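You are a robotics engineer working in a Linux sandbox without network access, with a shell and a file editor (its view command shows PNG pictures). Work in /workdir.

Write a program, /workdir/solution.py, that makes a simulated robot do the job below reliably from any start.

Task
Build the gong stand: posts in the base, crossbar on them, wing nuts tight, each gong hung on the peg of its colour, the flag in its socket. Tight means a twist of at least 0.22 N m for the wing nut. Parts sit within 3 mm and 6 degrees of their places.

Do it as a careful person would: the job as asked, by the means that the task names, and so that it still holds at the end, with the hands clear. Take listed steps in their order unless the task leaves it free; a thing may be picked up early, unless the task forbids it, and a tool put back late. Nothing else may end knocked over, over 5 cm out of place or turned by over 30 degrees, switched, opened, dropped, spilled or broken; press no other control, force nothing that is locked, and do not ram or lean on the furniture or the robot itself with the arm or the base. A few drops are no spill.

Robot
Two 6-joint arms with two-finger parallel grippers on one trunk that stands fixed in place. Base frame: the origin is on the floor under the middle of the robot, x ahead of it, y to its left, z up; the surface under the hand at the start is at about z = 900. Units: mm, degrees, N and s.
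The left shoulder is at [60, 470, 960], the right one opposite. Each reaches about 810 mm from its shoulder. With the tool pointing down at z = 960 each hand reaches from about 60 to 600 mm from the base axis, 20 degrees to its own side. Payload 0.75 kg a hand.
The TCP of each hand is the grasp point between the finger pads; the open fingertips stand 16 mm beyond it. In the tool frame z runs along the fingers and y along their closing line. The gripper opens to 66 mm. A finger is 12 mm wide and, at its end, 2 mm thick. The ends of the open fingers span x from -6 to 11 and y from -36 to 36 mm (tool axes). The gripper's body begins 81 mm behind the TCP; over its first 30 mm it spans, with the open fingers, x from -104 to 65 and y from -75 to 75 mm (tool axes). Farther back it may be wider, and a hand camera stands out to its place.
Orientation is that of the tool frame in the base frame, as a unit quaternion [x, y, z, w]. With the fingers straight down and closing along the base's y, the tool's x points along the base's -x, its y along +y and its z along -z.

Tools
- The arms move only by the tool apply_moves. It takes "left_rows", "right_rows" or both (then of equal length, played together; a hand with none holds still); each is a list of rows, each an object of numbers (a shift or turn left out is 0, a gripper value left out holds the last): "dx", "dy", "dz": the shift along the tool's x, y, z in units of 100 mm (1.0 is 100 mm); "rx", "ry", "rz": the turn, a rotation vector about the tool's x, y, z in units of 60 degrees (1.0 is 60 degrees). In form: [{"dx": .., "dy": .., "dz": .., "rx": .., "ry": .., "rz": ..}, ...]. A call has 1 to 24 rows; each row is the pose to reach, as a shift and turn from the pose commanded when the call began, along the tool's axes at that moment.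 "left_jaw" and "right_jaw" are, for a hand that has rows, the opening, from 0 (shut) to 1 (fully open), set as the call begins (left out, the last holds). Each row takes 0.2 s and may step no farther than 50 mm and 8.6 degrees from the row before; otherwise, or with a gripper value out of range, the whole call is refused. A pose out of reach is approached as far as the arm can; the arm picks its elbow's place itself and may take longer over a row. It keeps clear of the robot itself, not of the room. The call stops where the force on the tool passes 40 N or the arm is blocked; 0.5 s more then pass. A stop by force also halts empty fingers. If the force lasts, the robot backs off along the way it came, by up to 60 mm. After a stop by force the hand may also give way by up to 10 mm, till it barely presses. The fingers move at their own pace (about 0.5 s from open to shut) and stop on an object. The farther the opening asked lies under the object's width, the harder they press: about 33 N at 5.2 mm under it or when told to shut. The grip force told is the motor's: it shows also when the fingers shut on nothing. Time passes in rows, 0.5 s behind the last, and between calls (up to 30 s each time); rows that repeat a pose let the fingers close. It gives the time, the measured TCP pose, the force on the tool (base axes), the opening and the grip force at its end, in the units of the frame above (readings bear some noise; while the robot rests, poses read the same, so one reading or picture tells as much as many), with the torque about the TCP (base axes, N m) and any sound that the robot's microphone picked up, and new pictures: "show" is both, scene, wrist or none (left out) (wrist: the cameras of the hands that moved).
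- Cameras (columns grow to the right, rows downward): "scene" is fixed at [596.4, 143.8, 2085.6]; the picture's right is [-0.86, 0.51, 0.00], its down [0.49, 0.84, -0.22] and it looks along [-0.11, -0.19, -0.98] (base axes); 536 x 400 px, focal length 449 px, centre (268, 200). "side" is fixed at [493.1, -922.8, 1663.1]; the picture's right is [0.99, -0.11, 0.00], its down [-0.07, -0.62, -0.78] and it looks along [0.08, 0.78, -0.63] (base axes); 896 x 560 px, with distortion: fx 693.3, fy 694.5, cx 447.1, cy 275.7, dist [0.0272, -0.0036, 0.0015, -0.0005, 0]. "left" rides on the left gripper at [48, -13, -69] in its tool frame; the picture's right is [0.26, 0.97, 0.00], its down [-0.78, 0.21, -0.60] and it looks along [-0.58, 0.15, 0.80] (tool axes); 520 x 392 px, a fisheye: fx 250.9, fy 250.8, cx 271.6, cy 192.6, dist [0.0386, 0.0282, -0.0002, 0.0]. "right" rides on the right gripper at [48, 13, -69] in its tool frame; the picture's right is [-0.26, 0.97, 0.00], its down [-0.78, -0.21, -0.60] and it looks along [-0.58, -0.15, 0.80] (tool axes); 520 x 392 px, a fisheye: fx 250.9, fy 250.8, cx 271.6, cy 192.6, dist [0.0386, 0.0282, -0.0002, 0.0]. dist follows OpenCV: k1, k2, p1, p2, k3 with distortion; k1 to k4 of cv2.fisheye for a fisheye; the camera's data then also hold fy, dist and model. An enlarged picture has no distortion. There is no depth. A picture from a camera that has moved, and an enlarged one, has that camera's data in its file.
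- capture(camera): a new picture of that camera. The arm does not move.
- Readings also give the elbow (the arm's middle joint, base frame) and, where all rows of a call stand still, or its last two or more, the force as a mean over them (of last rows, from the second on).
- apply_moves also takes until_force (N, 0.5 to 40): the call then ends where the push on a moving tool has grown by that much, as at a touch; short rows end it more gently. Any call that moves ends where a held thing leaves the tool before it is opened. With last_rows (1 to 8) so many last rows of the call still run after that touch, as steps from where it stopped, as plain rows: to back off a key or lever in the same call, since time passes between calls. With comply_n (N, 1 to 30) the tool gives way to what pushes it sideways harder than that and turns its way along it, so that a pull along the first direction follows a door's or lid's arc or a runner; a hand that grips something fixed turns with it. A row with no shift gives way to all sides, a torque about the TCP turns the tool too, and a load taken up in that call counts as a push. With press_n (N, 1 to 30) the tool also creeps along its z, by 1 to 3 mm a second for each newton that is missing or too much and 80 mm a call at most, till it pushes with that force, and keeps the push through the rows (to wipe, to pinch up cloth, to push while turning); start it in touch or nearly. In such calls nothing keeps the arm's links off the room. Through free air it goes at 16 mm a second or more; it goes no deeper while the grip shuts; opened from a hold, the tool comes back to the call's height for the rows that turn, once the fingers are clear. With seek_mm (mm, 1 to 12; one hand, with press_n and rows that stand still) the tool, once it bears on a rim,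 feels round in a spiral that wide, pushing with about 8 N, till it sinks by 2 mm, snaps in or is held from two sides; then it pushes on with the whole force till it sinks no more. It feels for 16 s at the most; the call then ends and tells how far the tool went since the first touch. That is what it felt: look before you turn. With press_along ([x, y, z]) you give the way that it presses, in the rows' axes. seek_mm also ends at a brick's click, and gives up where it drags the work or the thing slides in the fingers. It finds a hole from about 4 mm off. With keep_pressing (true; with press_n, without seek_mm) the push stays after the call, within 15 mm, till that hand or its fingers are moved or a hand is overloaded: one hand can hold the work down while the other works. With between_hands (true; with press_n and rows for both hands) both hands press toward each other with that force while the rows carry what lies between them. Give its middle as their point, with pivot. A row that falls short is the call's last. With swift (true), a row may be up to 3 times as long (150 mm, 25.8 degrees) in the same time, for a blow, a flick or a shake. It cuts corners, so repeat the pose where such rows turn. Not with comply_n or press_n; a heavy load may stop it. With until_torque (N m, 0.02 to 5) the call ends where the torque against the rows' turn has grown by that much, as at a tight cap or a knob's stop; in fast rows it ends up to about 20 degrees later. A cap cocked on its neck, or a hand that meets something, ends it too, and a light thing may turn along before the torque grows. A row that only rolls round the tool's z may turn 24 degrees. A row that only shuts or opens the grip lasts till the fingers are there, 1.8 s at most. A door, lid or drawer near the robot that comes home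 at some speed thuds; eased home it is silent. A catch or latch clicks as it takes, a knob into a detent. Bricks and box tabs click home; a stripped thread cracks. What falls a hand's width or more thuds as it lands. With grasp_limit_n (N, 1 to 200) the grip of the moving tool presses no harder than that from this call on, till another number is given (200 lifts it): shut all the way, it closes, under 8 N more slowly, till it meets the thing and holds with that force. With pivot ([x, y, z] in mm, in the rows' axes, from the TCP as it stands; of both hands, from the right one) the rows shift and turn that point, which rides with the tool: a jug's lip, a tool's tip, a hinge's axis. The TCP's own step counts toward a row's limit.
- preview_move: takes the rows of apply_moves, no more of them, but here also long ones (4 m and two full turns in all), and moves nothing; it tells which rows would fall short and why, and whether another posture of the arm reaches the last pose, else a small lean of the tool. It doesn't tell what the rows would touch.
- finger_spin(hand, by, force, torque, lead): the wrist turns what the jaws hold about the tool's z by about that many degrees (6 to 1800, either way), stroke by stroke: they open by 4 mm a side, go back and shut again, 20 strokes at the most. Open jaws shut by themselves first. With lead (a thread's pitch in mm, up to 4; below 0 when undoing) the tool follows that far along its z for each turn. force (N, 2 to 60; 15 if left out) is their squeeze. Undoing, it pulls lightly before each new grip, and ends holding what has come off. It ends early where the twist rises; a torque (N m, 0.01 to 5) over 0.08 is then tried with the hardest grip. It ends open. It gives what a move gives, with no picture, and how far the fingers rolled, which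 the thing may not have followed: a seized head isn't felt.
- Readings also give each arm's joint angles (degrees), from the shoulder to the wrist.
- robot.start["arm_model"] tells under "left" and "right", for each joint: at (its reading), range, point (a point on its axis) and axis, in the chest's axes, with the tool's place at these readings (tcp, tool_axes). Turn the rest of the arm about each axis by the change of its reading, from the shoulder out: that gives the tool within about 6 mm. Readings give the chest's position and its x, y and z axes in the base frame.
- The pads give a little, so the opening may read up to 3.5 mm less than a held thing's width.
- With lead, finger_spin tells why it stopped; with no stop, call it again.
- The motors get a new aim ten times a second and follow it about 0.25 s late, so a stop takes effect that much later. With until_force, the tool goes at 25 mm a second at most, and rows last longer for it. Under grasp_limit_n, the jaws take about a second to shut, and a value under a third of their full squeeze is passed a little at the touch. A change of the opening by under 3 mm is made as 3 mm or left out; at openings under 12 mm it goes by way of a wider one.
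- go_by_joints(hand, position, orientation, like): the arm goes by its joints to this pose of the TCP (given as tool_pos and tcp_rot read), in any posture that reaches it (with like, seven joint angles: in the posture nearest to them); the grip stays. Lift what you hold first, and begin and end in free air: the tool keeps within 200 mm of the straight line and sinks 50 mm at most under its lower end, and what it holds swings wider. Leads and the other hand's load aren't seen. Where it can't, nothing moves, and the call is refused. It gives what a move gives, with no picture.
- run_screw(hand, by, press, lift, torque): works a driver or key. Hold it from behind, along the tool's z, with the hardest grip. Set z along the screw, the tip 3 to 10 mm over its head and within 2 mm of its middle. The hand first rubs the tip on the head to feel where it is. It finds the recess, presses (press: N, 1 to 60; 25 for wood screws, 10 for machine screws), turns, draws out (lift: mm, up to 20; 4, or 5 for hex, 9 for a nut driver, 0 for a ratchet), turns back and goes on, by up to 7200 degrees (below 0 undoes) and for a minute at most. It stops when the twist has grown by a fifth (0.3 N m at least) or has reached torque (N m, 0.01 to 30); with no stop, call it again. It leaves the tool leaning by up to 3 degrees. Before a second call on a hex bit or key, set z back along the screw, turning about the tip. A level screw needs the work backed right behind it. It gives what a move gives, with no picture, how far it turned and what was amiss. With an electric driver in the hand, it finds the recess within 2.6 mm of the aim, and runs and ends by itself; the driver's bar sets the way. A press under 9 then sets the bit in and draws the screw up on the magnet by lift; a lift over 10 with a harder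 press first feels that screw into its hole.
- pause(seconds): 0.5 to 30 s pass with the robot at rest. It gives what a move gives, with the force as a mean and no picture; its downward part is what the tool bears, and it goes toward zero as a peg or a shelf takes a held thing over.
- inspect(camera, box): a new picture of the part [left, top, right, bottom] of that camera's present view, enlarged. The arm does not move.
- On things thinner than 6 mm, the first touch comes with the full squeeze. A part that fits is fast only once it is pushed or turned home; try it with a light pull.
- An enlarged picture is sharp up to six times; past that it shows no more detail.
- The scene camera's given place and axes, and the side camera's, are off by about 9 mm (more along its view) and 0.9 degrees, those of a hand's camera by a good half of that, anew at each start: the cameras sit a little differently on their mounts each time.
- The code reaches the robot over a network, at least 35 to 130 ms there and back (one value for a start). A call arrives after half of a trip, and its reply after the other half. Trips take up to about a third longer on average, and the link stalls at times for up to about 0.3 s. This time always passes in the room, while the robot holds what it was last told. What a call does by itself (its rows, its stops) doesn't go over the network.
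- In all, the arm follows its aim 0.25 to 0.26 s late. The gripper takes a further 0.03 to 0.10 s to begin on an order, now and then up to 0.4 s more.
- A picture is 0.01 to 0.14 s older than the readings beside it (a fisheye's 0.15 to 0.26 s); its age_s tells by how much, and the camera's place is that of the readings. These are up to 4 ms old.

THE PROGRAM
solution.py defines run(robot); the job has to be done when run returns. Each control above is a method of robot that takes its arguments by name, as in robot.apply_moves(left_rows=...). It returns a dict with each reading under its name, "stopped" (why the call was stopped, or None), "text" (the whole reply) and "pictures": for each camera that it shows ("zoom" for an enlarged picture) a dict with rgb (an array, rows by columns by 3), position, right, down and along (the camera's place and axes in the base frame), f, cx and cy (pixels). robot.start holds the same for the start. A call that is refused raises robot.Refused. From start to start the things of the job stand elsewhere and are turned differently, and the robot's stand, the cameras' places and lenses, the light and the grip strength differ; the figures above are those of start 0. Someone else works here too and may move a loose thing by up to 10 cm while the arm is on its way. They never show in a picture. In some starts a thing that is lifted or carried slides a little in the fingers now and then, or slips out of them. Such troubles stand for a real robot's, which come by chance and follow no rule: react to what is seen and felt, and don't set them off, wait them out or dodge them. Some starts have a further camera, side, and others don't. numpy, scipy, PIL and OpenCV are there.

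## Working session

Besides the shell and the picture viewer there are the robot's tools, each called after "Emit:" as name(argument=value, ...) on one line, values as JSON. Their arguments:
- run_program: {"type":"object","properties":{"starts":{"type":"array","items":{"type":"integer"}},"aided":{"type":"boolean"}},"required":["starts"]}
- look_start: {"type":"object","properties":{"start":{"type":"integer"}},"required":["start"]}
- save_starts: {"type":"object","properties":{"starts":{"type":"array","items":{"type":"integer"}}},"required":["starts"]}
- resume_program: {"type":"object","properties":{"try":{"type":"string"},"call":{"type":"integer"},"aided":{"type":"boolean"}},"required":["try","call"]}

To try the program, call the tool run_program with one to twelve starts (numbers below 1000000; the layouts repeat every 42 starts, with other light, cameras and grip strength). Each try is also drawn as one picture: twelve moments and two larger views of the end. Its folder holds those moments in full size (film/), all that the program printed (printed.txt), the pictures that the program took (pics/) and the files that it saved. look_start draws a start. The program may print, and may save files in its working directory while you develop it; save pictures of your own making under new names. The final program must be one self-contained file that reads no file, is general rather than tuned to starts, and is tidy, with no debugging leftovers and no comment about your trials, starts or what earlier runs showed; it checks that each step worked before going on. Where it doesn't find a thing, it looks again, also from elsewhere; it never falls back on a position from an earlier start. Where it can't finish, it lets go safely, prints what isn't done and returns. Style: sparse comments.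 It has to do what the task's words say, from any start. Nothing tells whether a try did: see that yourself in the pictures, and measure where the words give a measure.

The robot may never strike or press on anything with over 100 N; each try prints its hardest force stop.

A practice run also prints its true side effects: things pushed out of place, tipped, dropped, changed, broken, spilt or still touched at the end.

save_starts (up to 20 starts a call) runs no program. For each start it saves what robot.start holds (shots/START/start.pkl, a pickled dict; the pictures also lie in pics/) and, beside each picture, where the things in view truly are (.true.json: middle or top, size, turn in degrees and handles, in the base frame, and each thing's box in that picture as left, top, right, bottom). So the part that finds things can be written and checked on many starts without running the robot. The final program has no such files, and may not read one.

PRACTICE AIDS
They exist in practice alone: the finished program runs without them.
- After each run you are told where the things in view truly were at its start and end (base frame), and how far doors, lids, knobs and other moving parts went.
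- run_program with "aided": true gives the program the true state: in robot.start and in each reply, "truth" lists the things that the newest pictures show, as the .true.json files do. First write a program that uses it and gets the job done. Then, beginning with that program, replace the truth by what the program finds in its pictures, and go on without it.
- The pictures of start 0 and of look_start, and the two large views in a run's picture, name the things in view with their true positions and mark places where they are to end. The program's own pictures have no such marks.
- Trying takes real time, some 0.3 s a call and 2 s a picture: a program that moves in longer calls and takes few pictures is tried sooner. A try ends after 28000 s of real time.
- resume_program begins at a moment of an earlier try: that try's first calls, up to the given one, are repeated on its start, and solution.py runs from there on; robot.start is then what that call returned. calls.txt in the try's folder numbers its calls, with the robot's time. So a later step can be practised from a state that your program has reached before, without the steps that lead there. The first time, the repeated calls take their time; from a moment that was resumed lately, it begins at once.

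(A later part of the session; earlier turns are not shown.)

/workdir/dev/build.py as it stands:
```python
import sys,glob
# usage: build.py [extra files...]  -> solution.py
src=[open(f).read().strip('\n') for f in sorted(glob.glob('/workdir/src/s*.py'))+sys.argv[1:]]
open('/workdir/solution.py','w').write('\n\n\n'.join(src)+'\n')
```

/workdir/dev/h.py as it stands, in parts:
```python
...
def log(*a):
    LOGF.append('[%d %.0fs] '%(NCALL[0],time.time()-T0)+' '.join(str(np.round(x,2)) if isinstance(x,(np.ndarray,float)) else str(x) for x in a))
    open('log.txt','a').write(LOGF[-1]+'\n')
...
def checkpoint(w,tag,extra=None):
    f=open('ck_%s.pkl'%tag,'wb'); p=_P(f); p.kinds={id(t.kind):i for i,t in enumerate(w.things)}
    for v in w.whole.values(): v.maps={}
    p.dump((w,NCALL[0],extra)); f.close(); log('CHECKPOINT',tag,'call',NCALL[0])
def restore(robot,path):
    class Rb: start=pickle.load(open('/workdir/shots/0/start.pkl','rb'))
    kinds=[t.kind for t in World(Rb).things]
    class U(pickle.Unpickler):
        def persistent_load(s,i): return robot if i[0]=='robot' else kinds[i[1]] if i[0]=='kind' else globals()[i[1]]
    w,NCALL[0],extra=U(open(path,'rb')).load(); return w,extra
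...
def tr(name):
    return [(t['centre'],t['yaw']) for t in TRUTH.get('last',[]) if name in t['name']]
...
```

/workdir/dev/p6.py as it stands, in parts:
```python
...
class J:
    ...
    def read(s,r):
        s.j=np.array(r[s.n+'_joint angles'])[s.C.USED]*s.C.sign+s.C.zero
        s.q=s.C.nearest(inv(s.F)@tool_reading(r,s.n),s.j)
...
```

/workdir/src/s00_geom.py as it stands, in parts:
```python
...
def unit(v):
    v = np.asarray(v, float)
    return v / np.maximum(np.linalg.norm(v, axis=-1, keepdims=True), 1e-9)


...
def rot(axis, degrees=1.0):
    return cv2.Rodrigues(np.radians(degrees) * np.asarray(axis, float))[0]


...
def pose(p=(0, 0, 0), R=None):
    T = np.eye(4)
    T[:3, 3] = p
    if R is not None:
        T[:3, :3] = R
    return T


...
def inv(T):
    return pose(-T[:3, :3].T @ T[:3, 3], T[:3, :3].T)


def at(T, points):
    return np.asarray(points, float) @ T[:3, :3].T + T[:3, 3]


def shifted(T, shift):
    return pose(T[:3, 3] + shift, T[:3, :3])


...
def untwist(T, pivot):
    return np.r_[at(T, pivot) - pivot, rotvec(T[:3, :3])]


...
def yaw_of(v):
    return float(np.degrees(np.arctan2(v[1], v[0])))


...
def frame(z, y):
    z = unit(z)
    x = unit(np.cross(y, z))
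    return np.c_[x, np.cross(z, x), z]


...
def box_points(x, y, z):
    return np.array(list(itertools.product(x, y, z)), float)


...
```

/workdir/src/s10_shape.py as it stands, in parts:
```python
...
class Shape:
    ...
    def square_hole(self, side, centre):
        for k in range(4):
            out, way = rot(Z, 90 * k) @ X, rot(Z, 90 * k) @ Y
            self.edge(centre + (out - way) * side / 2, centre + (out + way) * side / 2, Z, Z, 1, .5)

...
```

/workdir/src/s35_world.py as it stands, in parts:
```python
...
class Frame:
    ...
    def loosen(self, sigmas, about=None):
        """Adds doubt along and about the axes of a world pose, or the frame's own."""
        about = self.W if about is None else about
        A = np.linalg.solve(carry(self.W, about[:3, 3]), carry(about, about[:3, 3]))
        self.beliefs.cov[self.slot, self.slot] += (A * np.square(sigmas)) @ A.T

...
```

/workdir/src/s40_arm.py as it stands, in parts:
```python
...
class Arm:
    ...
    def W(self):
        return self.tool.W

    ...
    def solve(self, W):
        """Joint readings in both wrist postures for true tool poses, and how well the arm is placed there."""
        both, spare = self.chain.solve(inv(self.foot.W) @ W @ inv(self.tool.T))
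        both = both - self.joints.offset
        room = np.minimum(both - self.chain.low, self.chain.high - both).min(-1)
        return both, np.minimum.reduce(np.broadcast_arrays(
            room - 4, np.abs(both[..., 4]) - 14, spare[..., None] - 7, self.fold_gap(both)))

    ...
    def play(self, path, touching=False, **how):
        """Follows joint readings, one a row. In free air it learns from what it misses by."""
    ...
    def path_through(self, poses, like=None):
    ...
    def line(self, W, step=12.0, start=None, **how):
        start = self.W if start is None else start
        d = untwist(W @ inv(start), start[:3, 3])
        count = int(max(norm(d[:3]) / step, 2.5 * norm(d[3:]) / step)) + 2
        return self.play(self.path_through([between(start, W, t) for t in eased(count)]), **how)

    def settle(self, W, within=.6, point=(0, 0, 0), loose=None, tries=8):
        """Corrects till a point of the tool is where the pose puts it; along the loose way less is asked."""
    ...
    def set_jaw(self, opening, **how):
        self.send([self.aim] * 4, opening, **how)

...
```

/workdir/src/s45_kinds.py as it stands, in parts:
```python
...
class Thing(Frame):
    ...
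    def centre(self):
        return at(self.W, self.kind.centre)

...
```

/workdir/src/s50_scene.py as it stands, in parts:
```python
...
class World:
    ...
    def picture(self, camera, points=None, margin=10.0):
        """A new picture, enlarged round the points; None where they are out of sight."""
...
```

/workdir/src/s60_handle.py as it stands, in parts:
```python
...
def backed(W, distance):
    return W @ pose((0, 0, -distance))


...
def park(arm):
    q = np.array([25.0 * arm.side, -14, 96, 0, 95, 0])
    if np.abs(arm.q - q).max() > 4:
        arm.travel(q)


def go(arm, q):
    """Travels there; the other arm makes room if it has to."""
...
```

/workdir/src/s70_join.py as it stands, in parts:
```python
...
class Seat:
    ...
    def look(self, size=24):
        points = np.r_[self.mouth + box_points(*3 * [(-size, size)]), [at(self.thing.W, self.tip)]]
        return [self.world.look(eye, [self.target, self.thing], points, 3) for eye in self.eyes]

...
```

```bash
cd /workdir/runs/017_start0; cat log.txt
```

```text
[204 55s]   fit right wing_nut q 0.77 sup 66 [ 0.4 -1.8 -1.2 -1.   3.  -0.4] sd [2.1 2.1 2.1 3.4 3.5 3.3]
[207 57s]   fit right wing_nut q 0.77 sup 69 [-0.1  1.2  0.5  0.3  1.1 -0.2] sd [1.1 1.1 1.2 1.7 1.8 1.3]
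[215 64s]   fit right wing_nut q 0.81 sup 71 [-0.5  0.7  0.3  0.2  2.1  1.6] sd [1.2 1.2 1.4 2.7 2.6 2.3]
[215 64s] right width 34.3 grip [[-0.01 -1.    0.01  0.01]
 [ 0.02 -0.01 -1.   10.24]
 [ 1.   -0.01  0.02 12.52]
 [ 0.    0.    0.    1.  ]] q [ 6.4  27.83 99.72 97.39 83.44 49.43]
[220 82s]   fit right post q 0.84 sup 46 [ 0.6  0.7  1.5 -0.4 -0.4 -0.6] sd [1.5 1.3 1.7 1.1 1.3 1.8]
[220 82s]   fit right wing_nut q 0.78 sup 69 [-0.1  0.3 -0.3 -0.6 -0.7 -1.1] sd [1.  1.2 1.1 1.9 1.5 2. ]
[221 84s]   fit left post q 0.85 sup 50 [ 0.5 -0.6 -0.4  0.   0.  -1.4] sd [1.7 1.4 1.8 1.1 1.1 1.7]
[221 84s]   fit left wing_nut q 0.84 sup 42 [ 0.2 -0.7 -0.2  1.1 -1.   0.1] sd [1.4 1.4 1.2 1.6 1.4 1.9]
[223 86s]   fit right post q 0.87 sup 23 [ 0.1 -0.4  0.  -0.2 -0.1 -0.1] sd [1.  1.1 1.1 1.1 1.  1.4]
[223 86s]   fit right wing_nut q 0.78 sup 69 [-0.   0.3 -0.2 -0.6 -0.  -0.7] sd [1.  1.1 1.  1.4 1.2 1.4]
[224 88s]   fit left post q 0.85 sup 50 [ 0.8  0.2 -0.2 -0.1  0.3 -0.3] sd [1.3 1.1 1.1 1.  1.1 1.3]
[224 88s]   fit left wing_nut q 0.81 sup 42 [ 0.4  0.2 -0.3  0.4 -0.6  0.5] sd [1.3 1.1 1.1 1.3 1.2 1.3]
[224 88s] miss [ 0.67 -1.13 10.52] [0.2  0.26 0.16 0.65 0.5  0.83]
[226 90s] hover [-0.03  0.45  7.22]
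[227 91s] peck [-0.06  0.88 -0.04] [ 0.    0.    2.   -0.04 -0.01 -0.01]
[228 92s]   fit right post q 0.71 sup 12 [ 0.1 -0.1  0.   0.   0.1  0.1] sd [1.  1.1 1.1 1.1 1.  1.3]
[228 92s]   fit right wing_nut q 0.78 sup 69 [-0.1  0.1 -0.2 -1.9  0.2 -0.7] sd [1.  1.1 1.  1.3 1.2 1.3]
[229 93s]   fit left post q 0.87 sup 33 [-0.3  0.3 -0.6 -0.1  0.   0.3] sd [1.3 1.1 1.  1.  1.1 1.2]
[229 94s]   fit left wing_nut q 0.84 sup 41 [ 0.1 -0.6  0.3  0.3  1.   1.3] sd [1.3 1.1 1.1 1.2 1.2 1.2]
[229 94s]    seen [-0.15  0.38  0.3 ] [0.18 0.19 0.17 0.57 0.44 0.68]
[232 97s]   fit right wing_nut q 0.78 sup 66 [-0.8  0.9 -0.9  1.5 -0.  -3.5] sd [1.2 1.2 1.6 1.7 1.7 3.9]
[233 98s]   fit left post q 0.90 sup 34 [-0.2 -0.2 -0.1 -0.1  0.1  0.1] sd [1.2 1.1 1.  1.  1.1 1.2]
[233 98s]   fit left wing_nut q 0.74 sup 63 [ 0.4 -0.4  0.7 -0.6  1.   2.2] sd [1.3 1.1 1.1 1.5 1.3 2.8]
[233 98s] [ -0.21   0.19 132.33  -0.23  -0.65 179.65] [([362.0, -395.0, 908.0], -79.0), ([450.0, -218.0, 1051.0], 175.0)]
[237 106s]   fit right wing_nut q 0.78 sup 66 [-0.7 -0.1 -1.3  4.   0.8 -1. ] sd [2.1 2.1 2.1 3.8 3.2 3.3]
[240 110s]   fit right wing_nut q 0.81 sup 72 [-0.6 -0.1  0.1  2.  -1.  -0.4] sd [1.1 1.1 1.2 2.1 1.4 1.3]
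[248 118s]   fit right wing_nut q 0.80 sup 71 [ 0.7  0.2  0.4  0.6 -2.   2.3] sd [1.3 1.1 1.4 2.4 2.9 2.3]
[248 119s] right width 34.3 grip [[-0.03 -1.   -0.    0.16]
 [ 0.02  0.   -1.    9.15]
 [ 1.   -0.03  0.02 13.6 ]
 [ 0.    0.    0.    1.  ]] q [ 68.91  65.24  32.26 -93.62  74.67 -83.81]
[256 149s]   fit right post q 0.88 sup 54 [-0.3  0.8  1.9 -0.   0.8  0.1] sd [1.3 1.2 1.3 1.  1.1 1.3]
[256 149s]   fit right wing_nut q 0.82 sup 73 [-0.4  0.   0.2 -1.4  0.9 -2. ] sd [1.2 1.  1.1 1.5 1.9 2. ]
[257 151s]   fit left post q 0.64 sup 44 [-1.   0.8 -1.6  0.3  0.  -0.4] sd [1.8 1.5 1.9 1.1 1.1 1.3]
[257 151s]   fit left wing_nut q 0.81 sup 20 [ 0.4  0.1  0.6 -0.2 -0.5  0.4] sd [1.3 1.4 1.2 1.4 1.6 1.9]
[259 153s]   fit right post q 0.89 sup 45 [-1.3 -0.2  0.2 -0.2  0.7 -0. ] sd [1.1 1.  1.1 1.  1.1 1.2]
[259 153s]   fit right wing_nut q 0.81 sup 72 [-0.1  0.  -0.  -1.   0.6 -1.5] sd [1.1 1.  1.  1.3 1.4 1.5]
[260 154s]   fit left post q 0.74 sup 37 [ 0.3  0.2  1.6  0.2 -0.3 -0.3] sd [1.  1.3 1.  1.  1.  1.2]
[260 155s]   fit left wing_nut q 0.78 sup 20 [ 0.3  0.2  0.2 -0.  -0.8  0.5] sd [1.1 1.3 1.  1.3 1.4 1.5]
[260 155s] miss [ 0.06  0.04 10.83] [0.42 1.53 0.36 1.53 0.85 1.19]
[269 163s] hover [-0.02  0.14 10.47]
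[270 164s] peck [ 0.11 -0.01 -0.  ] [ 0.7  -0.8   1.3  -0.03  0.11  0.02]
[271 165s]   fit right post q 0.95 sup 28 [-1.1 -0.4 -0.6 -0.3 -0.2  0.1] sd [1.2 2.1 1.2 2.  1.2 1.5]
[271 165s]   fit right wing_nut q 0.80 sup 70 [-0.3  0.1  0.  -0.6  1.8 -1.2] sd [1.1 1.  1.  1.2 1.3 1.4]
[272 167s]   fit left post q 0.79 sup 22 [ 0.6  0.4  0.   0.   0.  -0.1] sd [1.1 1.4 1.1 1.2 1.1 1.4]
[272 167s]   fit left wing_nut q 0.75 sup 16 [-0.8 -0.1 -0.2  0.3  0.   0.4] sd [1.1 1.4 1.1 1.2 1.3 1.4]
[272 167s]    seen [0.31 0.06 0.98] [0.23 0.36 0.24 0.62 0.7  0.9 ]
[275 171s]   fit right post q 0.82 sup 18 [-0.6 -0.7  0.3 -0.3  0.1 -0.1] sd [1.1 1.1 1.1 1.1 1.1 1.3]
[275 171s]   fit right wing_nut q 0.80 sup 67 [-0.4 -0.2 -0.2  0.2  1.  -1.6] sd [1.2 1.1 1.6 1.7 1.8 3.9]
[276 172s]   fit left post q 0.78 sup 21 [-0.5  0.   0.  -0.1  0.4 -0.3] sd [1.  1.4 1.1 1.1 1.1 1.2]
[276 172s]   fit left wing_nut q 0.71 sup 59 [-0.3 -0.2  0.6  0.7 -0.4  0.1] sd [1.1 1.4 1.1 1.4 1.5 2.9]
[276 172s] [  0.06   0.02 132.85   0.88   0.97 179.57] [([470.0, 51.0, 1051.0], 86.0), ([450.0, -218.0, 1051.0], 175.0)]
[276 172s] CHECKPOINT nuts call 276
```

```bash
cd /workdir/dev; cat > e7.py <<'EOF'
def fork(arm,c,tilt,yaw):
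    h=unit((c-arm.stand[:3,3])*(1,1,0))
    R=rot(np.cross(h,Z),tilt)@frame(-Z,rot(Z,yaw)@X)
    return pose(c-R@(4.0,0,16),R)
@guarded
def run(robot):
    w,_=restore(robot,'/workdir/runs/017_start0/ck_nuts.pkl')
    arm=w.right; nut=w.nuts[1]; post=w.posts[1]
    arm.line(backed(arm.W,30)); park(w.left)
    arm.set_jaw(21)
    def see():
        pts=at(nut.W,box_points((-15,15),(-15,15),(-25,25)))
        r=w.look(arm.name,[nut],pts,5); log(r,'rel',untwist(inv(post.W)@nut.W,0*Z),tr('nut'))
    first=True
    for stroke in range(7):
        c=at(nut.W,7*Z); ph=yaw_of(nut.W[:3,0])
        opts=[(q,y) for y in (ph+65,ph+245) for q,m in zip(*arm.solve(shifted(fork(arm,c,0,y),30*Z))) if abs(q[3])<90]
        q,y=min(opts,key=lambda o:o[0][5]); log('start',q,y)
        go(arm,q); 
        if first: see(); first=False
        c=at(nut.W,7*Z)
        arm.settle(shifted(fork(arm,c,0,y),20*Z),1); arm.line(fork(arm,c,0,y),6)
        checkpoint(w,'in%d'%stroke,(c,y))
        for a0 in range(0,200,50):
            r=arm.play(arm.path_through([fork(arm,c,0,y-a) for a in np.linspace(a0,a0+50,8)[1:]]),touching=True)
            log(stroke,a0+50,'lag',(arm.aim-arm.q),arm.wrench)
            if arm.wrench[5]>.25: checkpoint(w,'hard',(c,y-a0-50)); return
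        arm.line(fork(arm,c,0,y-190)); arm.line(shifted(arm.W,30*Z))
        nut.T=nut.T@pose((0,0,-.5),rot(Z,-170)); nut.loosen((.3,.3,1,1,1,15)); see()
    checkpoint(w,'turned')
EOF
python3 build.py h.py e7.py
```

```text
(no output)
```

Emit:
resume_program(try="017_start0", call=276, aided=true)

```text
start 0: the program ran to its end; ended at 635 s after 90 calls; force stops 0; side effects: none; picture: runs/018_start0/film.png
truly, at the start (base frame, mm): gong stand base middle [459.0, -84.0, 917.0], turned -94.0 degrees; square post middle [431.0, -331.0, 974.0], turned -71.0 degrees; square post middle [447.0, -378.0, 974.0], turned -71.0 degrees; white gong middle [376.0, 212.0, 942.0], turned -69.0 degrees; yellow gong middle [467.0, 184.0, 940.0], turned -69.0 degrees; orange gong middle [426.0, 293.0, 938.0], turned -69.0 degrees; red gong middle [355.0, 266.0, 936.0], turned -69.0 degrees; green gong middle [447.0, 238.0, 935.0], turned -69.0 degrees; blue gong middle [396.0, 157.0, 933.0], turned -69.0 degrees; crossbar middle [347.0, -89.0, 914.0], turned -81.0 degrees; wind flag middle [469.0, -441.0, 942.0], turned -71.0 degrees; wing nut middle [362.0, -395.0, 908.0], turned -79.0 degrees; wing nut middle [331.0, -284.0, 908.0], turned 41.0 degrees; slotted gong holder middle [411.0, 225.0, 908.0], turned -69.0 degrees; post holder middle [447.0, -378.0, 912.0], turned -71.0 degrees; wax tin lid middle [575.0, -220.0, 919.0], turned -90.0 degrees
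truly, at the end (base frame, mm): gong stand base middle [460.0, -84.0, 917.0], turned -94.0 degrees; square post middle [470.0, 51.0, 977.0], turned -94.0 degrees; square post middle [450.0, -218.0, 977.0], turned -7.0 degrees; white gong middle [376.0, 212.0, 942.0], turned -69.0 degrees; yellow gong middle [467.0, 184.0, 940.0], turned -69.0 degrees; orange gong middle [426.0, 293.0, 938.0], turned -69.0 degrees; red gong middle [355.0, 266.0, 936.0], turned -69.0 degrees; green gong middle [447.0, 238.0, 935.0], turned -69.0 degrees; blue gong middle [396.0, 157.0, 933.0], turned -69.0 degrees; crossbar middle [447.0, -83.0, 1034.0], turned -94.0 degrees; wind flag middle [469.0, -441.0, 942.0], turned -71.0 degrees; wing nut middle [470.0, 51.0, 1051.0], turned 86.0 degrees; wing nut middle [450.0, -218.0, 1048.0], turned -8.0 degrees; wax tin lid middle [575.0, -220.0, 919.0], turned -90.0 degrees; felt wax dauber middle [565.0, -295.0, 927.0], turned -90.0 degrees; paste wax tin middle [575.0, -220.0, 910.0], turned -90.0 degrees
truly, parts that move: kitchen scale tare button slides from 0 (shut) to 2 (open) mm: -0 at the start, -0 to -0 on the way, -0 at the end
calls 366 real 246
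```

```bash
cd /workdir/runs/018_start0; cat log.txt
```

```text
[280 103s] start [  33.01   35.69   37.86    0.19  107.77 -119.96] 239.38
[283 107s]   fit right wing_nut q 0.74 sup 65 [ 2.2 -1.1 -2.7 -0.1  0.5  0.7] sd [1.3 1.2 1.3 1.3 1.3 1.3]
[283 108s] [True] rel [  0.19   0.04 132.23  -0.04  -0.7  179.54] [([470.0, 51.0, 1051.0], 86.0), ([450.0, -218.0, 1051.0], 175.0)]
[285 109s] CHECKPOINT in0 call 285
[286 111s] 0 50 lag [ 0.08 -0.61 -0.63 -0.15 -0.14  0.54] [-3.6  -2.3  -1.1  -0.01 -0.03 -0.01]
[287 114s] 0 100 lag [-0.14 -0.66 -0.62 -0.1  -0.16  0.72] [-2.1  -3.1  -2.3   0.02 -0.04  0.08]
[288 117s] 0 150 lag [-0.19 -1.53  0.04 -0.09 -0.14  0.52] [ 2.5   0.8   1.2  -0.04 -0.02  0.05]
[289 120s] 0 200 lag [-0.16 -1.65 -0.76 -0.05  0.6   0.46] [ 3.1   1.8   0.4  -0.03  0.01  0.04]
[292 123s]   fit right wing_nut q 0.72 sup 56 [  0.5   0.6  -1.2  -0.7  -0.3 -10.6] sd [ 1.4  1.6  1.8  1.8  1.8 18.4]
[292 123s] [True] rel [  0.24   0.09 131.33   0.04  -0.06  -1.19] [([470.0, 51.0, 1051.0], 86.0), ([450.0, -218.0, 1051.0], -6.0)]
[292 123s] start [  32.9    35.61   38.4     0.07  107.15 -119.39] 238.73
[298 131s] CHECKPOINT in1 call 298
[299 133s] 1 50 lag [-0.09 -0.56 -0.74 -0.02 -0.21  0.47] [-3.7  -2.3  -1.6  -0.01 -0.04  0.08]
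[300 136s] 1 100 lag [-0.32 -0.5  -0.87 -0.09  0.19  0.57] [-1.6  -0.8  -0.4   0.06 -0.04  0.06]
[301 139s] 1 150 lag [-0.4  -1.49 -0.39 -0.08  0.26  0.62] [ 2.2   1.9   2.2  -0.02  0.04  0.04]
[302 141s] 1 200 lag [-0.26 -1.94 -0.36 -0.23  0.18  0.81] [ 3.4   2.    0.3  -0.02  0.04  0.02]
[305 145s]   fit right wing_nut q 0.71 sup 56 [ -0.1   0.5  -0.7  -0.1  -0.3 -10.6] sd [ 1.4  1.6  2.   1.9  2.  18.4]
[305 145s] [True] rel [  0.12   0.12 130.43  -0.45   0.02 178.2 ] [([470.0, 51.0, 1051.0], 86.0), ([450.0, -218.0, 1050.0], 173.0)]
[305 145s] start [  32.94   35.54   38.68    0.08  106.93 -118.73] 238.11
[310 152s] CHECKPOINT in2 call 310
[311 154s] 2 50 lag [ 0.14 -0.6  -0.65 -0.09 -0.13  0.65] [-2.1  -1.3   0.8  -0.01  0.04  0.05]
[312 157s] 2 100 lag [-0.19 -0.66 -0.59 -0.08 -0.07  0.57] [-1.6  -0.4  -0.9   0.   -0.03  0.08]
[313 160s] 2 150 lag [-0.19 -1.63 -0.22 -0.24  0.1   0.73] [ 2.2   1.9   1.1  -0.06 -0.03  0.07]
[314 163s] 2 200 lag [-0.16 -2.02 -0.22 -0.14  0.07  0.48] [ 3.1   2.5  -0.4  -0.01  0.02  0.09]
[317 166s]   fit right wing_nut q 0.71 sup 55 [  0.2   0.7  -0.6  -0.1  -0.2 -10.3] sd [ 1.4  1.6  2.   1.9  2.  18.4]
[317 166s] [True] rel [  0.1    0.22 129.55  -0.15  -0.4   -2.14] [([470.0, 51.0, 1051.0], 86.0), ([450.0, -218.0, 1050.0], -8.0)]
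[317 166s] start [  32.96   35.46   38.98    0.08  106.72 -118.38] 237.78
[324 175s] CHECKPOINT in3 call 324
[325 176s] 3 50 lag [-0.04 -0.55 -0.71 -0.07 -0.17  0.54] [-2.   -1.2  -0.2  -0.06  0.03  0.01]
[326 179s] 3 100 lag [-0.24 -0.59 -0.63 -0.05 -0.14  0.79] [-2.4  -2.1  -0.6   0.02  0.01  0.06]
[327 181s] 3 150 lag [-0.31 -1.8   0.03 -0.   -0.16  0.34] [1.2  0.7  0.7  0.04 0.01 0.04]
[328 184s] 3 200 lag [-0.12 -1.92 -0.18 -0.16  0.11  0.77] [ 4.1   2.8   0.3  -0.03 -0.01  0.07]
[331 187s]   fit right wing_nut q 0.71 sup 56 [  0.2   0.3  -0.    0.2  -0.1 -10. ] sd [ 1.4  1.6  2.   1.9  2.  18.4]
[331 187s] [True] rel [  0.09   0.19 129.08  -0.72   0.05 177.88] [([470.0, 51.0, 1051.0], 86.0), ([450.0, -218.0, 1049.0], 173.0)]
[331 187s] start [  32.96   35.42   39.12    0.09  106.61 -118.39] 237.8
[336 194s] CHECKPOINT in4 call 336
[337 196s] 4 50 lag [ 0.03 -0.57 -0.85 -0.09 -0.06  0.81] [-3.5  -2.4  -0.4   0.03 -0.05  0.04]
[338 199s] 4 100 lag [-0.32 -0.56 -0.85  0.01  0.18  0.69] [-0.8  -1.   -0.2  -0.03 -0.01  0.05]
[339 201s] 4 150 lag [-0.25 -1.56 -0.22 -0.1   0.16  0.39] [ 2.9   2.8   2.3  -0.03  0.04  0.02]
[340 204s] 4 200 lag [-0.15 -1.83 -0.6  -0.2   0.46  0.87] [4.5  2.5  0.2  0.   0.03 0.  ]
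[343 207s]   fit right wing_nut q 0.72 sup 55 [  0.1   0.4  -0.1  -0.   -0.  -10.3] sd [ 1.4  1.6  2.   1.9  2.  18.4]
[343 207s] [True] rel [  0.05   0.14 128.5   -0.06  -0.51  -2.35] [([470.0, 51.0, 1051.0], 86.0), ([450.0, -218.0, 1049.0], -8.0)]
[343 207s] start [  32.96   35.37   39.33    0.09  106.45 -118.16] 237.57
[347 213s] CHECKPOINT in5 call 347
[348 215s] 5 50 lag [ 0.22 -0.57 -0.64 -0.01 -0.26  0.54] [-2.1  -2.7   0.2   0.01 -0.05  0.07]
[349 218s] 5 100 lag [-0.13 -0.56 -0.76 -0.15 -0.1   0.84] [-2.1  -0.6  -1.2  -0.04 -0.04  0.07]
[350 221s] 5 150 lag [-0.13 -1.49 -0.46 -0.25  0.35  0.64] [ 3.8   1.5   2.1  -0.04  0.02  0.05]
[351 223s] 5 200 lag [-0.09 -1.86 -0.55 -0.2   0.39  0.57] [ 3.3   2.1   0.8  -0.03  0.03  0.03]
[354 226s]   fit right wing_nut q 0.71 sup 55 [  0.2   0.5   0.   -0.1  -0.1 -10.4] sd [ 1.4  1.6  2.   1.9  2.  18.4]
[354 226s] [True] rel [  0.07   0.14 128.01  -0.92   0.23 177.28] [([470.0, 51.0, 1051.0], 86.0), ([450.0, -218.0, 1048.0], 172.0)]
[354 226s] start [  32.96   35.33   39.49    0.09  106.34 -117.79] 237.2
[359 233s] CHECKPOINT in6 call 359
[360 236s] 6 50 lag [ 0.26 -0.58 -0.68 -0.   -0.24  0.57] [-1.7  -1.3  -0.5  -0.03  0.05  0.04]
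[361 238s] 6 100 lag [-0.11 -0.6  -0.7  -0.12 -0.03  0.65] [-2.4  -1.4  -1.1   0.02 -0.05  0.09]
[362 241s] 6 150 lag [-0.13 -1.86  0.1  -0.07 -0.03  0.66] [ 2.6   1.8   0.2  -0.01 -0.04  0.07]
[363 243s] 6 200 lag [-0.08 -1.92 -0.15  0.1   0.06  0.57] [ 1.9   1.5   0.1   0.06 -0.03  0.03]
[366 246s]   fit right wing_nut q 0.72 sup 50 [-0.   0.3 -0.5 -0.  -0.3 -9.9] sd [ 1.4  1.6  2.   1.9  2.  18.4]
[366 246s] [True] rel [  0.02   0.12 127.27  -0.19  -0.71  -2.6 ] [([470.0, 51.0, 1051.0], 86.0), ([450.0, -218.0, 1048.0], -8.0)]
[366 246s] CHECKPOINT turned call 366
```

```bash
cd /workdir/dev; python3 - <<'EOF'
s=open('e7.py').read()
s=s.replace("017_start0/ck_nuts","018_start0/ck_turned").replace("    arm.line(backed(arm.W,30)); park(w.left)\n    arm.set_jaw(21)\n","").replace("first=True","first=False")
s=s.replace("""        for a0 in range(0,200,50):
            r=arm.play(arm.path_through([fork(arm,c,0,y-a) for a in np.linspace(a0,a0+50,8)[1:]]),touching=True)
            log(stroke,a0+50,'lag',(arm.aim-arm.q),arm.wrench)
            if arm.wrench[5]>.25: checkpoint(w,'hard',(c,y-a0-50)); return
""","""        a0=0
        while a0<200:
            st=20 if abs(arm.wrench[5])<.13 else 5
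            r=arm.play(arm.path_through([fork(arm,c,0,y-a) for a in np.linspace(a0,a0+st,5)[1:]]),touching=True); a0+=st
            log(stroke,a0,'roll',arm.q[5],'lag',(arm.aim-arm.q),arm.wrench,arm.width)
            if abs(arm.wrench[5])>.2:
                w.picture('right',nut.centre[None],25); log(tr('nut'),tr('base'))
            if abs(arm.wrench[5])>.6: checkpoint(w,'hard',(c,y-a0)); return
""").replace("range(7)","range(4)")
open('e8.py','w').write(s)
EOF
python3 build.py h.py e8.py
```

```text
(no output)
```

Emit:
resume_program(try="018_start0", call=366, aided=true)

```text
start 0: the program ran to its end; ended at 758 s after 75 calls; force stops 0; side effects: none; picture: runs/019_start0/film.png
truly, at the start (base frame, mm): gong stand base middle [459.0, -84.0, 917.0], turned -94.0 degrees; square post middle [431.0, -331.0, 974.0], turned -71.0 degrees; square post middle [447.0, -378.0, 974.0], turned -71.0 degrees; white gong middle [376.0, 212.0, 942.0], turned -69.0 degrees; yellow gong middle [467.0, 184.0, 940.0], turned -69.0 degrees; orange gong middle [426.0, 293.0, 938.0], turned -69.0 degrees; red gong middle [355.0, 266.0, 936.0], turned -69.0 degrees; green gong middle [447.0, 238.0, 935.0], turned -69.0 degrees; blue gong middle [396.0, 157.0, 933.0], turned -69.0 degrees; crossbar middle [347.0, -89.0, 914.0], turned -81.0 degrees; wind flag middle [469.0, -441.0, 942.0], turned -71.0 degrees; wing nut middle [362.0, -395.0, 908.0], turned -79.0 degrees; wing nut middle [331.0, -284.0, 908.0], turned 41.0 degrees; slotted gong holder middle [411.0, 225.0, 908.0], turned -69.0 degrees; post holder middle [447.0, -378.0, 912.0], turned -71.0 degrees; wax tin lid middle [575.0, -220.0, 919.0], turned -90.0 degrees
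truly, at the end (base frame, mm): gong stand base middle [460.0, -84.0, 917.0], turned -94.0 degrees; square post middle [470.0, 51.0, 977.0], turned -94.0 degrees; square post middle [450.0, -218.0, 977.0], turned -7.0 degrees; white gong middle [376.0, 212.0, 942.0], turned -69.0 degrees; yellow gong middle [467.0, 184.0, 940.0], turned -69.0 degrees; orange gong middle [426.0, 293.0, 938.0], turned -69.0 degrees; red gong middle [355.0, 266.0, 936.0], turned -69.0 degrees; green gong middle [447.0, 238.0, 935.0], turned -69.0 degrees; blue gong middle [396.0, 157.0, 933.0], turned -69.0 degrees; crossbar middle [447.0, -83.0, 1034.0], turned -94.0 degrees; wind flag middle [469.0, -441.0, 942.0], turned -71.0 degrees; wing nut middle [470.0, 51.0, 1051.0], turned 86.0 degrees; wing nut middle [450.0, -218.0, 1046.0], turned -8.0 degrees; wax tin lid middle [575.0, -220.0, 919.0], turned -90.0 degrees; felt wax dauber middle [565.0, -295.0, 927.0], turned -90.0 degrees; paste wax tin middle [575.0, -220.0, 910.0], turned -90.0 degrees
calls 441 real 279
```

```bash
cd /workdir/runs/019_start0; cat log.txt | cut -c1-190
```

```text
[366 139s] start [  32.96   35.26   39.75    0.09  106.14 -117.91] 237.32
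[372 148s] CHECKPOINT in0 call 372
[373 149s] 0 20 roll -98.04 lag [-0.08 -0.42 -1.01 -0.09  0.06  0.5 ] [-2.5  -2.   -0.1  -0.02  0.07  0.11] 20.8
[374 151s] 0 40 roll -78.24 lag [-0.01 -0.62 -0.74 -0.09 -0.09  0.68] [-2.   -0.5   0.9   0.    0.02  0.07] 20.8
[375 153s] 0 60 roll -58.25 lag [-0.04 -0.61 -0.75 -0.14 -0.06  0.62] [-3.1  -1.7  -1.2   0.   -0.08  0.09] 20.8
[376 155s] 0 80 roll -38.21 lag [-0.18 -0.74 -0.54 -0.2  -0.34  0.46] [-3.6  -1.8   0.8   0.02 -0.02  0.06] 20.8
[377 157s] 0 100 roll -18.4 lag [-0.24 -1.29 -0.74 -0.15 -0.15  0.49] [-1.5  -0.2  -1.4   0.05 -0.02  0.06] 20.8
[378 159s] 0 120 roll 1.14 lag [-0.3  -1.57 -0.93 -0.14 -0.15  0.79] [-1.2  -0.6  -1.6   0.    0.    0.06] 20.8
[379 162s] 0 140 roll 21.3 lag [-0.31 -1.83 -0.47 -0.23 -0.18  0.46] [ 0.2   1.3  -0.1  -0.03 -0.01  0.04] 20.8
[380 164s] 0 160 roll 41.2 lag [-0.41 -1.75 -0.27 -0.08  0.07  0.42] [ 1.2   1.5  -0.5   0.02  0.01  0.04] 20.8
[381 166s] 0 180 roll 60.93 lag [-0.35 -1.59 -0.52 -0.05  0.34  0.6 ] [3.3  2.   1.3  0.   0.02 0.04] 20.8
[382 169s] 0 200 roll 80.94 lag [-0.31 -1.74 -0.21 -0.22  0.14  0.55] [ 3.2   2.    2.1  -0.01  0.05  0.04] 20.8
[385 173s]   fit right wing_nut q 0.73 sup 51 [  0.2   0.2  -0.    0.1  -0.3 -10.4] sd [ 1.4  1.5  2.   2.   2.1 18.4]
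[385 173s] [True] rel [  0.07   0.07 126.85  -1.2    0.19 177.01] [([470.0, 51.0, 1051.0], 86.0), ([450.0, -218.0, 1047.0], 172.0)]
[385 173s] start [  32.96   35.22   39.88    0.09  106.05 -117.51] 236.93
[391 181s] CHECKPOINT in1 call 391
[392 182s] 1 20 roll -98.06 lag [ 0.38 -0.53 -0.75 -0.12 -0.17  0.82] [-1.9  -2.   -0.7   0.01  0.02  0.03] 20.6
[393 184s] 1 40 roll -78.05 lag [ 0.27 -0.5  -0.8  -0.06 -0.04  0.79] [-2.1  -2.1  -1.2  -0.05  0.06  0.07] 20.8
[394 187s] 1 60 roll -58.0 lag [ 0.12 -0.46 -0.91 -0.1   0.13  0.67] [-1.4  -1.8   0.8  -0.01  0.02  0.03] 20.6
[395 189s] 1 80 roll -37.93 lag [-0.12 -0.67 -0.58 -0.06 -0.28  0.48] [-4.2  -2.8  -0.9   0.04 -0.02  0.04] 20.8
[396 191s] 1 100 roll -18.16 lag [-0.23 -0.71 -0.53 -0.06 -0.34  0.55] [-3.   -2.3  -1.3   0.04 -0.07  0.09] 20.8
[397 194s] 1 120 roll 1.73 lag [-0.19 -1.04 -0.42 -0.1  -0.06  0.5 ] [-0.1   0.3  -0.3   0.   -0.05  0.06] 20.6
[398 196s] 1 140 roll 21.38 lag [-0.32 -1.48 -0.56  0.04  0.39  0.68] [ 3.2   2.2   2.4  -0.06  0.08  0.05] 20.6
[399 198s] 1 160 roll 41.2 lag [-0.31 -1.74 -0.25  0.04  0.15  0.72] [ 2.5   2.7   0.7   0.06 -0.01  0.09] 20.8
[400 201s] 1 180 roll 61.32 lag [-0.27 -1.8  -0.3  -0.    0.12  0.51] [ 3.4   2.6  -0.5   0.02 -0.01  0.09] 20.8
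[401 204s] 1 200 roll 80.97 lag [-0.27 -1.76 -0.38 -0.    0.27  0.81] [3.5  2.8  0.1  0.   0.04 0.04] 20.8
[404 207s]   fit right wing_nut q 0.73 sup 50 [ 0.4  0.5 -0.2  0.  -0.2 -9.9] sd [ 1.4  1.6  2.   2.   2.1 18.4]
[404 207s] [True] rel [  0.18   0.12 126.33  -0.19  -0.75  -2.88] [([470.0, 51.0, 1051.0], 86.0), ([450.0, -218.0, 1047.0], -8.0)]
[404 207s] start [  32.95   35.2    40.03    0.09  105.94 -117.64] 237.04
[410 216s] CHECKPOINT in2 call 410
[411 217s] 2 20 roll -97.46 lag [ 0.39 -0.42 -0.96 -0.09 -0.03  0.34] [-2.4  -2.1  -0.2   0.03 -0.01  0.07] 20.6
[412 220s] 2 40 roll -78.09 lag [ 0.35 -0.5  -0.86 -0.16 -0.06  0.95] [-2.4  -1.6  -0.7  -0.02 -0.01  0.06] 20.8
[413 222s] 2 60 roll -57.65 lag [ 0.17 -0.65 -0.65 -0.1  -0.1   0.44] [-1.   -1.6   0.7  -0.03  0.02  0.08] 20.8
[414 225s] 2 80 roll -38.08 lag [-0.07 -0.5  -0.89 -0.2   0.08  0.74] [-1.6  -0.9   1.2  -0.02  0.    0.03] 20.8
[415 227s] 2 100 roll -17.79 lag [-0.16 -0.67 -0.65 -0.15 -0.05  0.3 ] [-1.7  -0.5   0.9  -0.02  0.04  0.01] 20.6
[416 230s] 2 120 roll 1.64 lag [-0.14 -1.2  -0.59 -0.2   0.1   0.7 ] [ 0.    0.7  -1.   -0.03 -0.03  0.02] 20.6
[417 232s] 2 140 roll 21.48 lag [-0.21 -1.72 -0.5  -0.16  0.23  0.7 ] [ 4.1   1.9   1.4  -0.02  0.05  0.06] 20.8
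[418 235s] 2 160 roll 41.57 lag [-0.26 -1.93 -0.08 -0.07 -0.05  0.47] [ 3.2   1.8   1.4  -0.01  0.06  0.04] 20.8
[419 238s] 2 180 roll 61.46 lag [-0.24 -1.75 -0.34  0.02  0.15  0.48] [ 2.4   1.9   0.1   0.   -0.06  0.06] 20.8
[420 240s] 2 200 roll 81.25 lag [-0.21 -1.71 -0.39 -0.    0.25  0.65] [ 3.8   1.6   1.3  -0.05  0.03  0.05] 20.8
[423 244s]   fit right wing_nut q 0.74 sup 51 [  0.5   0.7   0.3   0.2  -0.2 -10.2] sd [ 1.4  1.6  2.   2.   2.1 18.4]
[423 244s] [True] rel [  0.36   0.25 125.98  -1.12   0.28 176.94] [([470.0, 51.0, 1051.0], 86.0), ([450.0, -218.0, 1046.0], 171.0)]
[423 244s] start [  32.95   35.23   40.05    0.08  105.91 -117.47] 236.87
[428 252s] CHECKPOINT in3 call 428
[429 254s] 3 20 roll -98.0 lag [ 0.   -0.41 -1.26 -0.16  0.24  0.74] [-2.4  -2.   -1.1  -0.03 -0.03  0.04] 20.6
[430 256s] 3 40 roll -77.88 lag [ 0.   -0.54 -0.74 -0.13 -0.28  0.6 ] [-3.8  -1.   -1.    0.01 -0.04  0.07] 20.8
[431 258s] 3 60 roll -57.85 lag [-0.12 -0.42 -0.97 -0.24  0.04  0.5 ] [-2.2  -1.3  -1.   -0.05  0.01  0.06] 20.8
[432 261s] 3 80 roll -37.95 lag [-0.35 -0.54 -0.8  -0.04 -0.17  0.47] [-3.9  -0.7  -0.8   0.   -0.03  0.06] 20.8
[433 263s] 3 100 roll -18.2 lag [-0.27 -0.72 -0.54 -0.19 -0.37  0.57] [-3.1  -1.3  -0.3   0.01 -0.01  0.04] 20.8
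[434 265s] 3 120 roll 1.48 lag [-0.32 -0.98 -0.75 -0.13  0.36  0.72] [0.7  0.   0.6  0.02 0.02 0.08] 20.6
[435 268s] 3 140 roll 21.46 lag [-0.36 -1.46 -0.52 -0.17  0.15  0.59] [ 0.6   1.2  -1.2   0.03  0.02  0.06] 20.8
[436 271s] 3 160 roll 41.28 lag [-0.36 -1.7  -0.51 -0.15  0.18  0.63] [ 2.7   1.9   0.1   0.   -0.01  0.11] 20.8
[437 273s] 3 180 roll 61.04 lag [-0.35 -1.92 -0.14 -0.11 -0.05  0.77] [ 4.2   2.3  -0.4   0.01 -0.01  0.09] 20.8
[438 275s] 3 200 roll 81.22 lag [-0.36 -1.69 -0.45 -0.08  0.23  0.54] [ 2.8   2.8   1.4  -0.05  0.04  0.07] 20.8
[441 279s]   fit right wing_nut q 0.74 sup 51 [-0.1  0.1  0.1 -0.1 -0.2 -9.9] sd [ 1.4  1.6  2.   2.   2.1 18.4]
[441 279s] [True] rel [  0.3    0.09 125.65  -0.18  -0.89  -2.94] [([470.0, 51.0, 1051.0], 86.0), ([450.0, -218.0, 1046.0], -8.0)]
[441 279s] CHECKPOINT turned call 441
```

```bash
cd /workdir/dev; sed -i 's/018_start0/019_start0/; s/st=20 if/st=10 if/' e8.py; python3 build.py h.py e8.py
```

```text
(no output)
```

Emit:
resume_program(try="019_start0", call=441, aided=true)

```text
start 0: the program ran to its end; ended at 830 s after 49 calls; force stops 0; side effects: gong nut1 is still touched; picture: runs/020_start0/film.png
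truly, at the start (base frame, mm): gong stand base middle [459.0, -84.0, 917.0], turned -94.0 degrees; square post middle [431.0, -331.0, 974.0], turned -71.0 degrees; square post middle [447.0, -378.0, 974.0], turned -71.0 degrees; white gong middle [376.0, 212.0, 942.0], turned -69.0 degrees; yellow gong middle [467.0, 184.0, 940.0], turned -69.0 degrees; orange gong middle [426.0, 293.0, 938.0], turned -69.0 degrees; red gong middle [355.0, 266.0, 936.0], turned -69.0 degrees; green gong middle [447.0, 238.0, 935.0], turned -69.0 degrees; blue gong middle [396.0, 157.0, 933.0], turned -69.0 degrees; crossbar middle [347.0, -89.0, 914.0], turned -81.0 degrees; wind flag middle [469.0, -441.0, 942.0], turned -71.0 degrees; wing nut middle [362.0, -395.0, 908.0], turned -79.0 degrees; wing nut middle [331.0, -284.0, 908.0], turned 41.0 degrees; slotted gong holder middle [411.0, 225.0, 908.0], turned -69.0 degrees; post holder middle [447.0, -378.0, 912.0], turned -71.0 degrees; wax tin lid middle [575.0, -220.0, 919.0], turned -90.0 degrees
truly, at the end (base frame, mm): gong stand base middle [460.0, -83.0, 917.0], turned -94.0 degrees; square post middle [472.0, 51.0, 977.0], turned -94.0 degrees; square post middle [450.0, -218.0, 977.0], turned -8.0 degrees; white gong middle [376.0, 212.0, 942.0], turned -69.0 degrees; yellow gong middle [467.0, 184.0, 940.0], turned -69.0 degrees; orange gong middle [426.0, 293.0, 938.0], turned -69.0 degrees; red gong middle [355.0, 266.0, 936.0], turned -69.0 degrees; green gong middle [447.0, 238.0, 935.0], turned -69.0 degrees; blue gong middle [396.0, 157.0, 933.0], turned -69.0 degrees; crossbar middle [449.0, -83.0, 1034.0], turned -95.0 degrees; wind flag middle [469.0, -441.0, 942.0], turned -71.0 degrees; wing nut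 middle [474.0, 51.0, 1051.0], turned 86.0 degrees; wing nut middle [450.0, -218.0, 1045.0], turned 140.0 degrees; wax tin lid middle [575.0, -220.0, 919.0], turned -90.0 degrees; paste wax tin middle [575.0, -220.0, 910.0], turned -90.0 degrees; felt wax dauber middle [565.0, -295.0, 927.0], turned -90.0 degrees
calls 490 real 208
```

```bash
cd /workdir/runs/020_start0; cat log.txt | cut -c1-170 | tail -48
```

```text
[441 125s] start [  32.95   35.22   40.13    0.1   105.8  -117.58] 236.98
[446 132s] CHECKPOINT in0 call 446
[447 133s] 0 10 roll -108.06 lag [ 0.19 -1.05 -1.   -0.15  0.23  0.52] [-0.8   0.4  -0.2  -0.05 -0.04  0.03] 20.5
[448 134s] 0 20 roll -98.39 lag [ 0.24 -0.54 -0.97 -0.1   0.12  0.85] [-1.4  -1.    0.7  -0.01  0.01  0.02] 20.6
[449 136s] 0 30 roll -88.12 lag [ 0.27 -0.54 -0.97  0.01 -0.02  0.58] [-2.   -1.4  -1.2  -0.01 -0.02  0.08] 20.8
[450 138s] 0 40 roll -78.14 lag [ 0.26 -0.38 -1.25  0.05  0.04  0.59] [-2.7  -2.   -1.9  -0.05  0.    0.07] 20.6
[451 140s] 0 50 roll -68.21 lag [ 0.17 -0.44 -1.11  0.09  0.02  0.63] [-1.7  -2.3  -1.6   0.   -0.04  0.07] 20.6
[452 143s] 0 60 roll -57.98 lag [-0.01 -0.3  -1.39  0.17  0.3   0.35] [-1.5  -3.3  -2.1  -0.04  0.04  0.09] 20.6
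[453 145s] 0 70 roll -48.28 lag [-0.04 -0.58 -0.88 -0.13 -0.06  0.6 ] [-2.9  -1.5  -2.1  -0.02 -0.04  0.09] 20.8
[454 147s] 0 80 roll -38.51 lag [-0.09 -0.43 -1.1  -0.16  0.01  0.76] [-3.1  -1.3  -0.5  -0.06 -0.01  0.04] 20.8
[455 149s] 0 90 roll -28.31 lag [-0.21 -0.67 -0.74  0.02 -0.    0.49] [-2.   -0.8   0.7  -0.04  0.03  0.06] 20.8
[456 151s] 0 100 roll -18.46 lag [-0.21 -1.08 -0.75  0.   -0.01  0.56] [-2.6  -1.6  -1.7   0.03 -0.03  0.04] 20.8
[457 153s] 0 110 roll -8.53 lag [-0.28 -1.32 -0.9   0.06  0.13  0.54] [ 0.1   0.3  -1.2   0.03  0.02  0.07] 20.8
[458 155s] 0 120 roll 1.18 lag [-0.28 -1.44 -0.78  0.11  0.07  0.75] [-0.7   0.2  -0.5  -0.03  0.05  0.08] 20.8
[459 157s] 0 130 roll 11.43 lag [-0.24 -1.77 -0.61 -0.05  0.16  0.42] [ 1.6   1.1   0.4   0.   -0.03  0.05] 20.6
[460 159s] 0 140 roll 21.3 lag [-0.23 -1.76 -0.48 -0.16  0.1   0.47] [ 3.5   2.4   0.9  -0.04  0.03  0.05] 20.8
[461 162s] 0 150 roll 31.28 lag [-0.32 -1.65 -0.44 -0.09  0.06  0.42] [ 0.9   1.6   0.1   0.01 -0.04  0.09] 20.8
[462 164s] 0 160 roll 41.3 lag [-0.32 -1.43 -0.5  -0.04  0.23  0.33] [ 2.1   1.6  -0.6   0.03 -0.03  0.06] 20.8
[463 166s] 0 170 roll 50.72 lag [-0.16 -1.54  0.03 -0.32 -0.12  0.86] [0.9  0.9  0.8  0.02 0.   0.05] 20.6
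[464 168s] 0 180 roll 60.88 lag [-0.22 -1.89 -0.14 -0.19 -0.07  0.65] [ 2.3   2.2  -0.7  -0.04  0.    0.07] 20.8
[465 170s] 0 190 roll 70.68 lag [-0.21 -1.94 -0.04 -0.3  -0.1   0.82] [ 2.9   2.2   1.   -0.05  0.04  0.06] 20.9
[466 172s] 0 200 roll 80.52 lag [-0.17 -1.73 -0.4  -0.37  0.24  0.98] [ 1.9   3.   -0.2   0.   -0.03  0.13] 21.2
[469 176s]   fit right wing_nut q 0.71 sup 48 [ 0.1  0.4 -0.4  0.   0.1 -8.6] sd [ 1.4  1.7  2.   1.9  2.1 18.4]
[469 176s] [True] rel [  0.31   0.08 124.99  -1.26   0.35 178.47] [([470.0, 51.0, 1051.0], 86.0), ([450.0, -218.0, 1045.0], 173.0)]
[469 176s] start [  32.94   35.12   40.43    0.09  105.61 -119.  ] 238.39
[474 183s] CHECKPOINT in1 call 474
[475 184s] 1 10 roll -109.22 lag [ 0.19 -1.33 -0.45 -0.   -0.23  0.33] [-1.    0.1  -0.8  -0.04 -0.01  0.02] 20.5
[476 186s] 1 20 roll -99.62 lag [ 0.19 -0.59 -0.7   0.13 -0.25  0.75] [-1.6  -2.   -0.8   0.02 -0.02  0.11] 20.8
[477 188s] 1 30 roll -89.86 lag [ 0.26 -0.4  -0.97  0.1   0.1   1.  ] [-2.   -1.9   1.8  -0.01  0.11  0.24] 21.6
[478 189s] [([471.0, 51.0, 1051.0], 86.0), ([450.0, -218.0, 1045.0], 165.0)] [([460.0, -84.0, 917.0], -94.0)]
[479 191s] 1 35 roll -84.99 lag [ 0.32 -0.45 -0.89  0.12  0.07  1.12] [-0.8  -2.8   0.4   0.01  0.05  0.3 ] 21.8
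[480 192s] [([471.0, 51.0, 1051.0], 86.0), ([450.0, -218.0, 1045.0], 161.0)] [([460.0, -84.0, 917.0], -94.0)]
[481 194s] 1 40 roll -79.92 lag [ 0.29 -0.49 -0.82  0.11 -0.07  1.04] [-1.9  -1.7   0.7   0.03  0.11  0.42] 22.3
[482 195s] [([471.0, 51.0, 1051.0], 86.0), ([450.0, -218.0, 1045.0], 157.0)] [([460.0, -84.0, 917.0], -94.0)]
[483 198s] 1 45 roll -75.28 lag [ 0.24 -0.41 -0.94  0.17  0.02  1.39] [-1.6  -3.3   2.   -0.02  0.06  0.39] 22.6
[484 198s] [([471.0, 51.0, 1051.0], 86.0), ([450.0, -218.0, 1045.0], 152.0)] [([460.0, -84.0, 917.0], -94.0)]
[485 201s] 1 50 roll -70.46 lag [ 0.22 -0.42 -0.9   0.12 -0.    1.55] [-2.7  -3.4   0.   -0.01 -0.1   0.45] 22.6
[486 202s] [([472.0, 51.0, 1051.0], 86.0), ([450.0, -218.0, 1045.0], 147.0)] [([460.0, -83.0, 917.0], -94.0)]
[487 204s] 1 55 roll -65.25 lag [ 0.19 -0.54 -0.7   0.09 -0.19  1.32] [-3.4  -4.4   0.4   0.1   0.07  0.48] 22.8
[488 205s] [([472.0, 51.0, 1051.0], 86.0), ([450.0, -218.0, 1045.0], 143.0)] [([460.0, -83.0, 917.0], -94.0)]
[489 207s] 1 60 roll -61.01 lag [ 0.09 -0.48 -0.8   0.15 -0.19  2.06] [-2.1  -4.2  -0.2   0.08  0.    0.78] 23.3
[490 208s] [([474.0, 51.0, 1051.0], 86.0), ([450.0, -218.0, 1045.0], 140.0)] [([460.0, -83.0, 917.0], -94.0)]
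[490 208s] CHECKPOINT hard call 490
```

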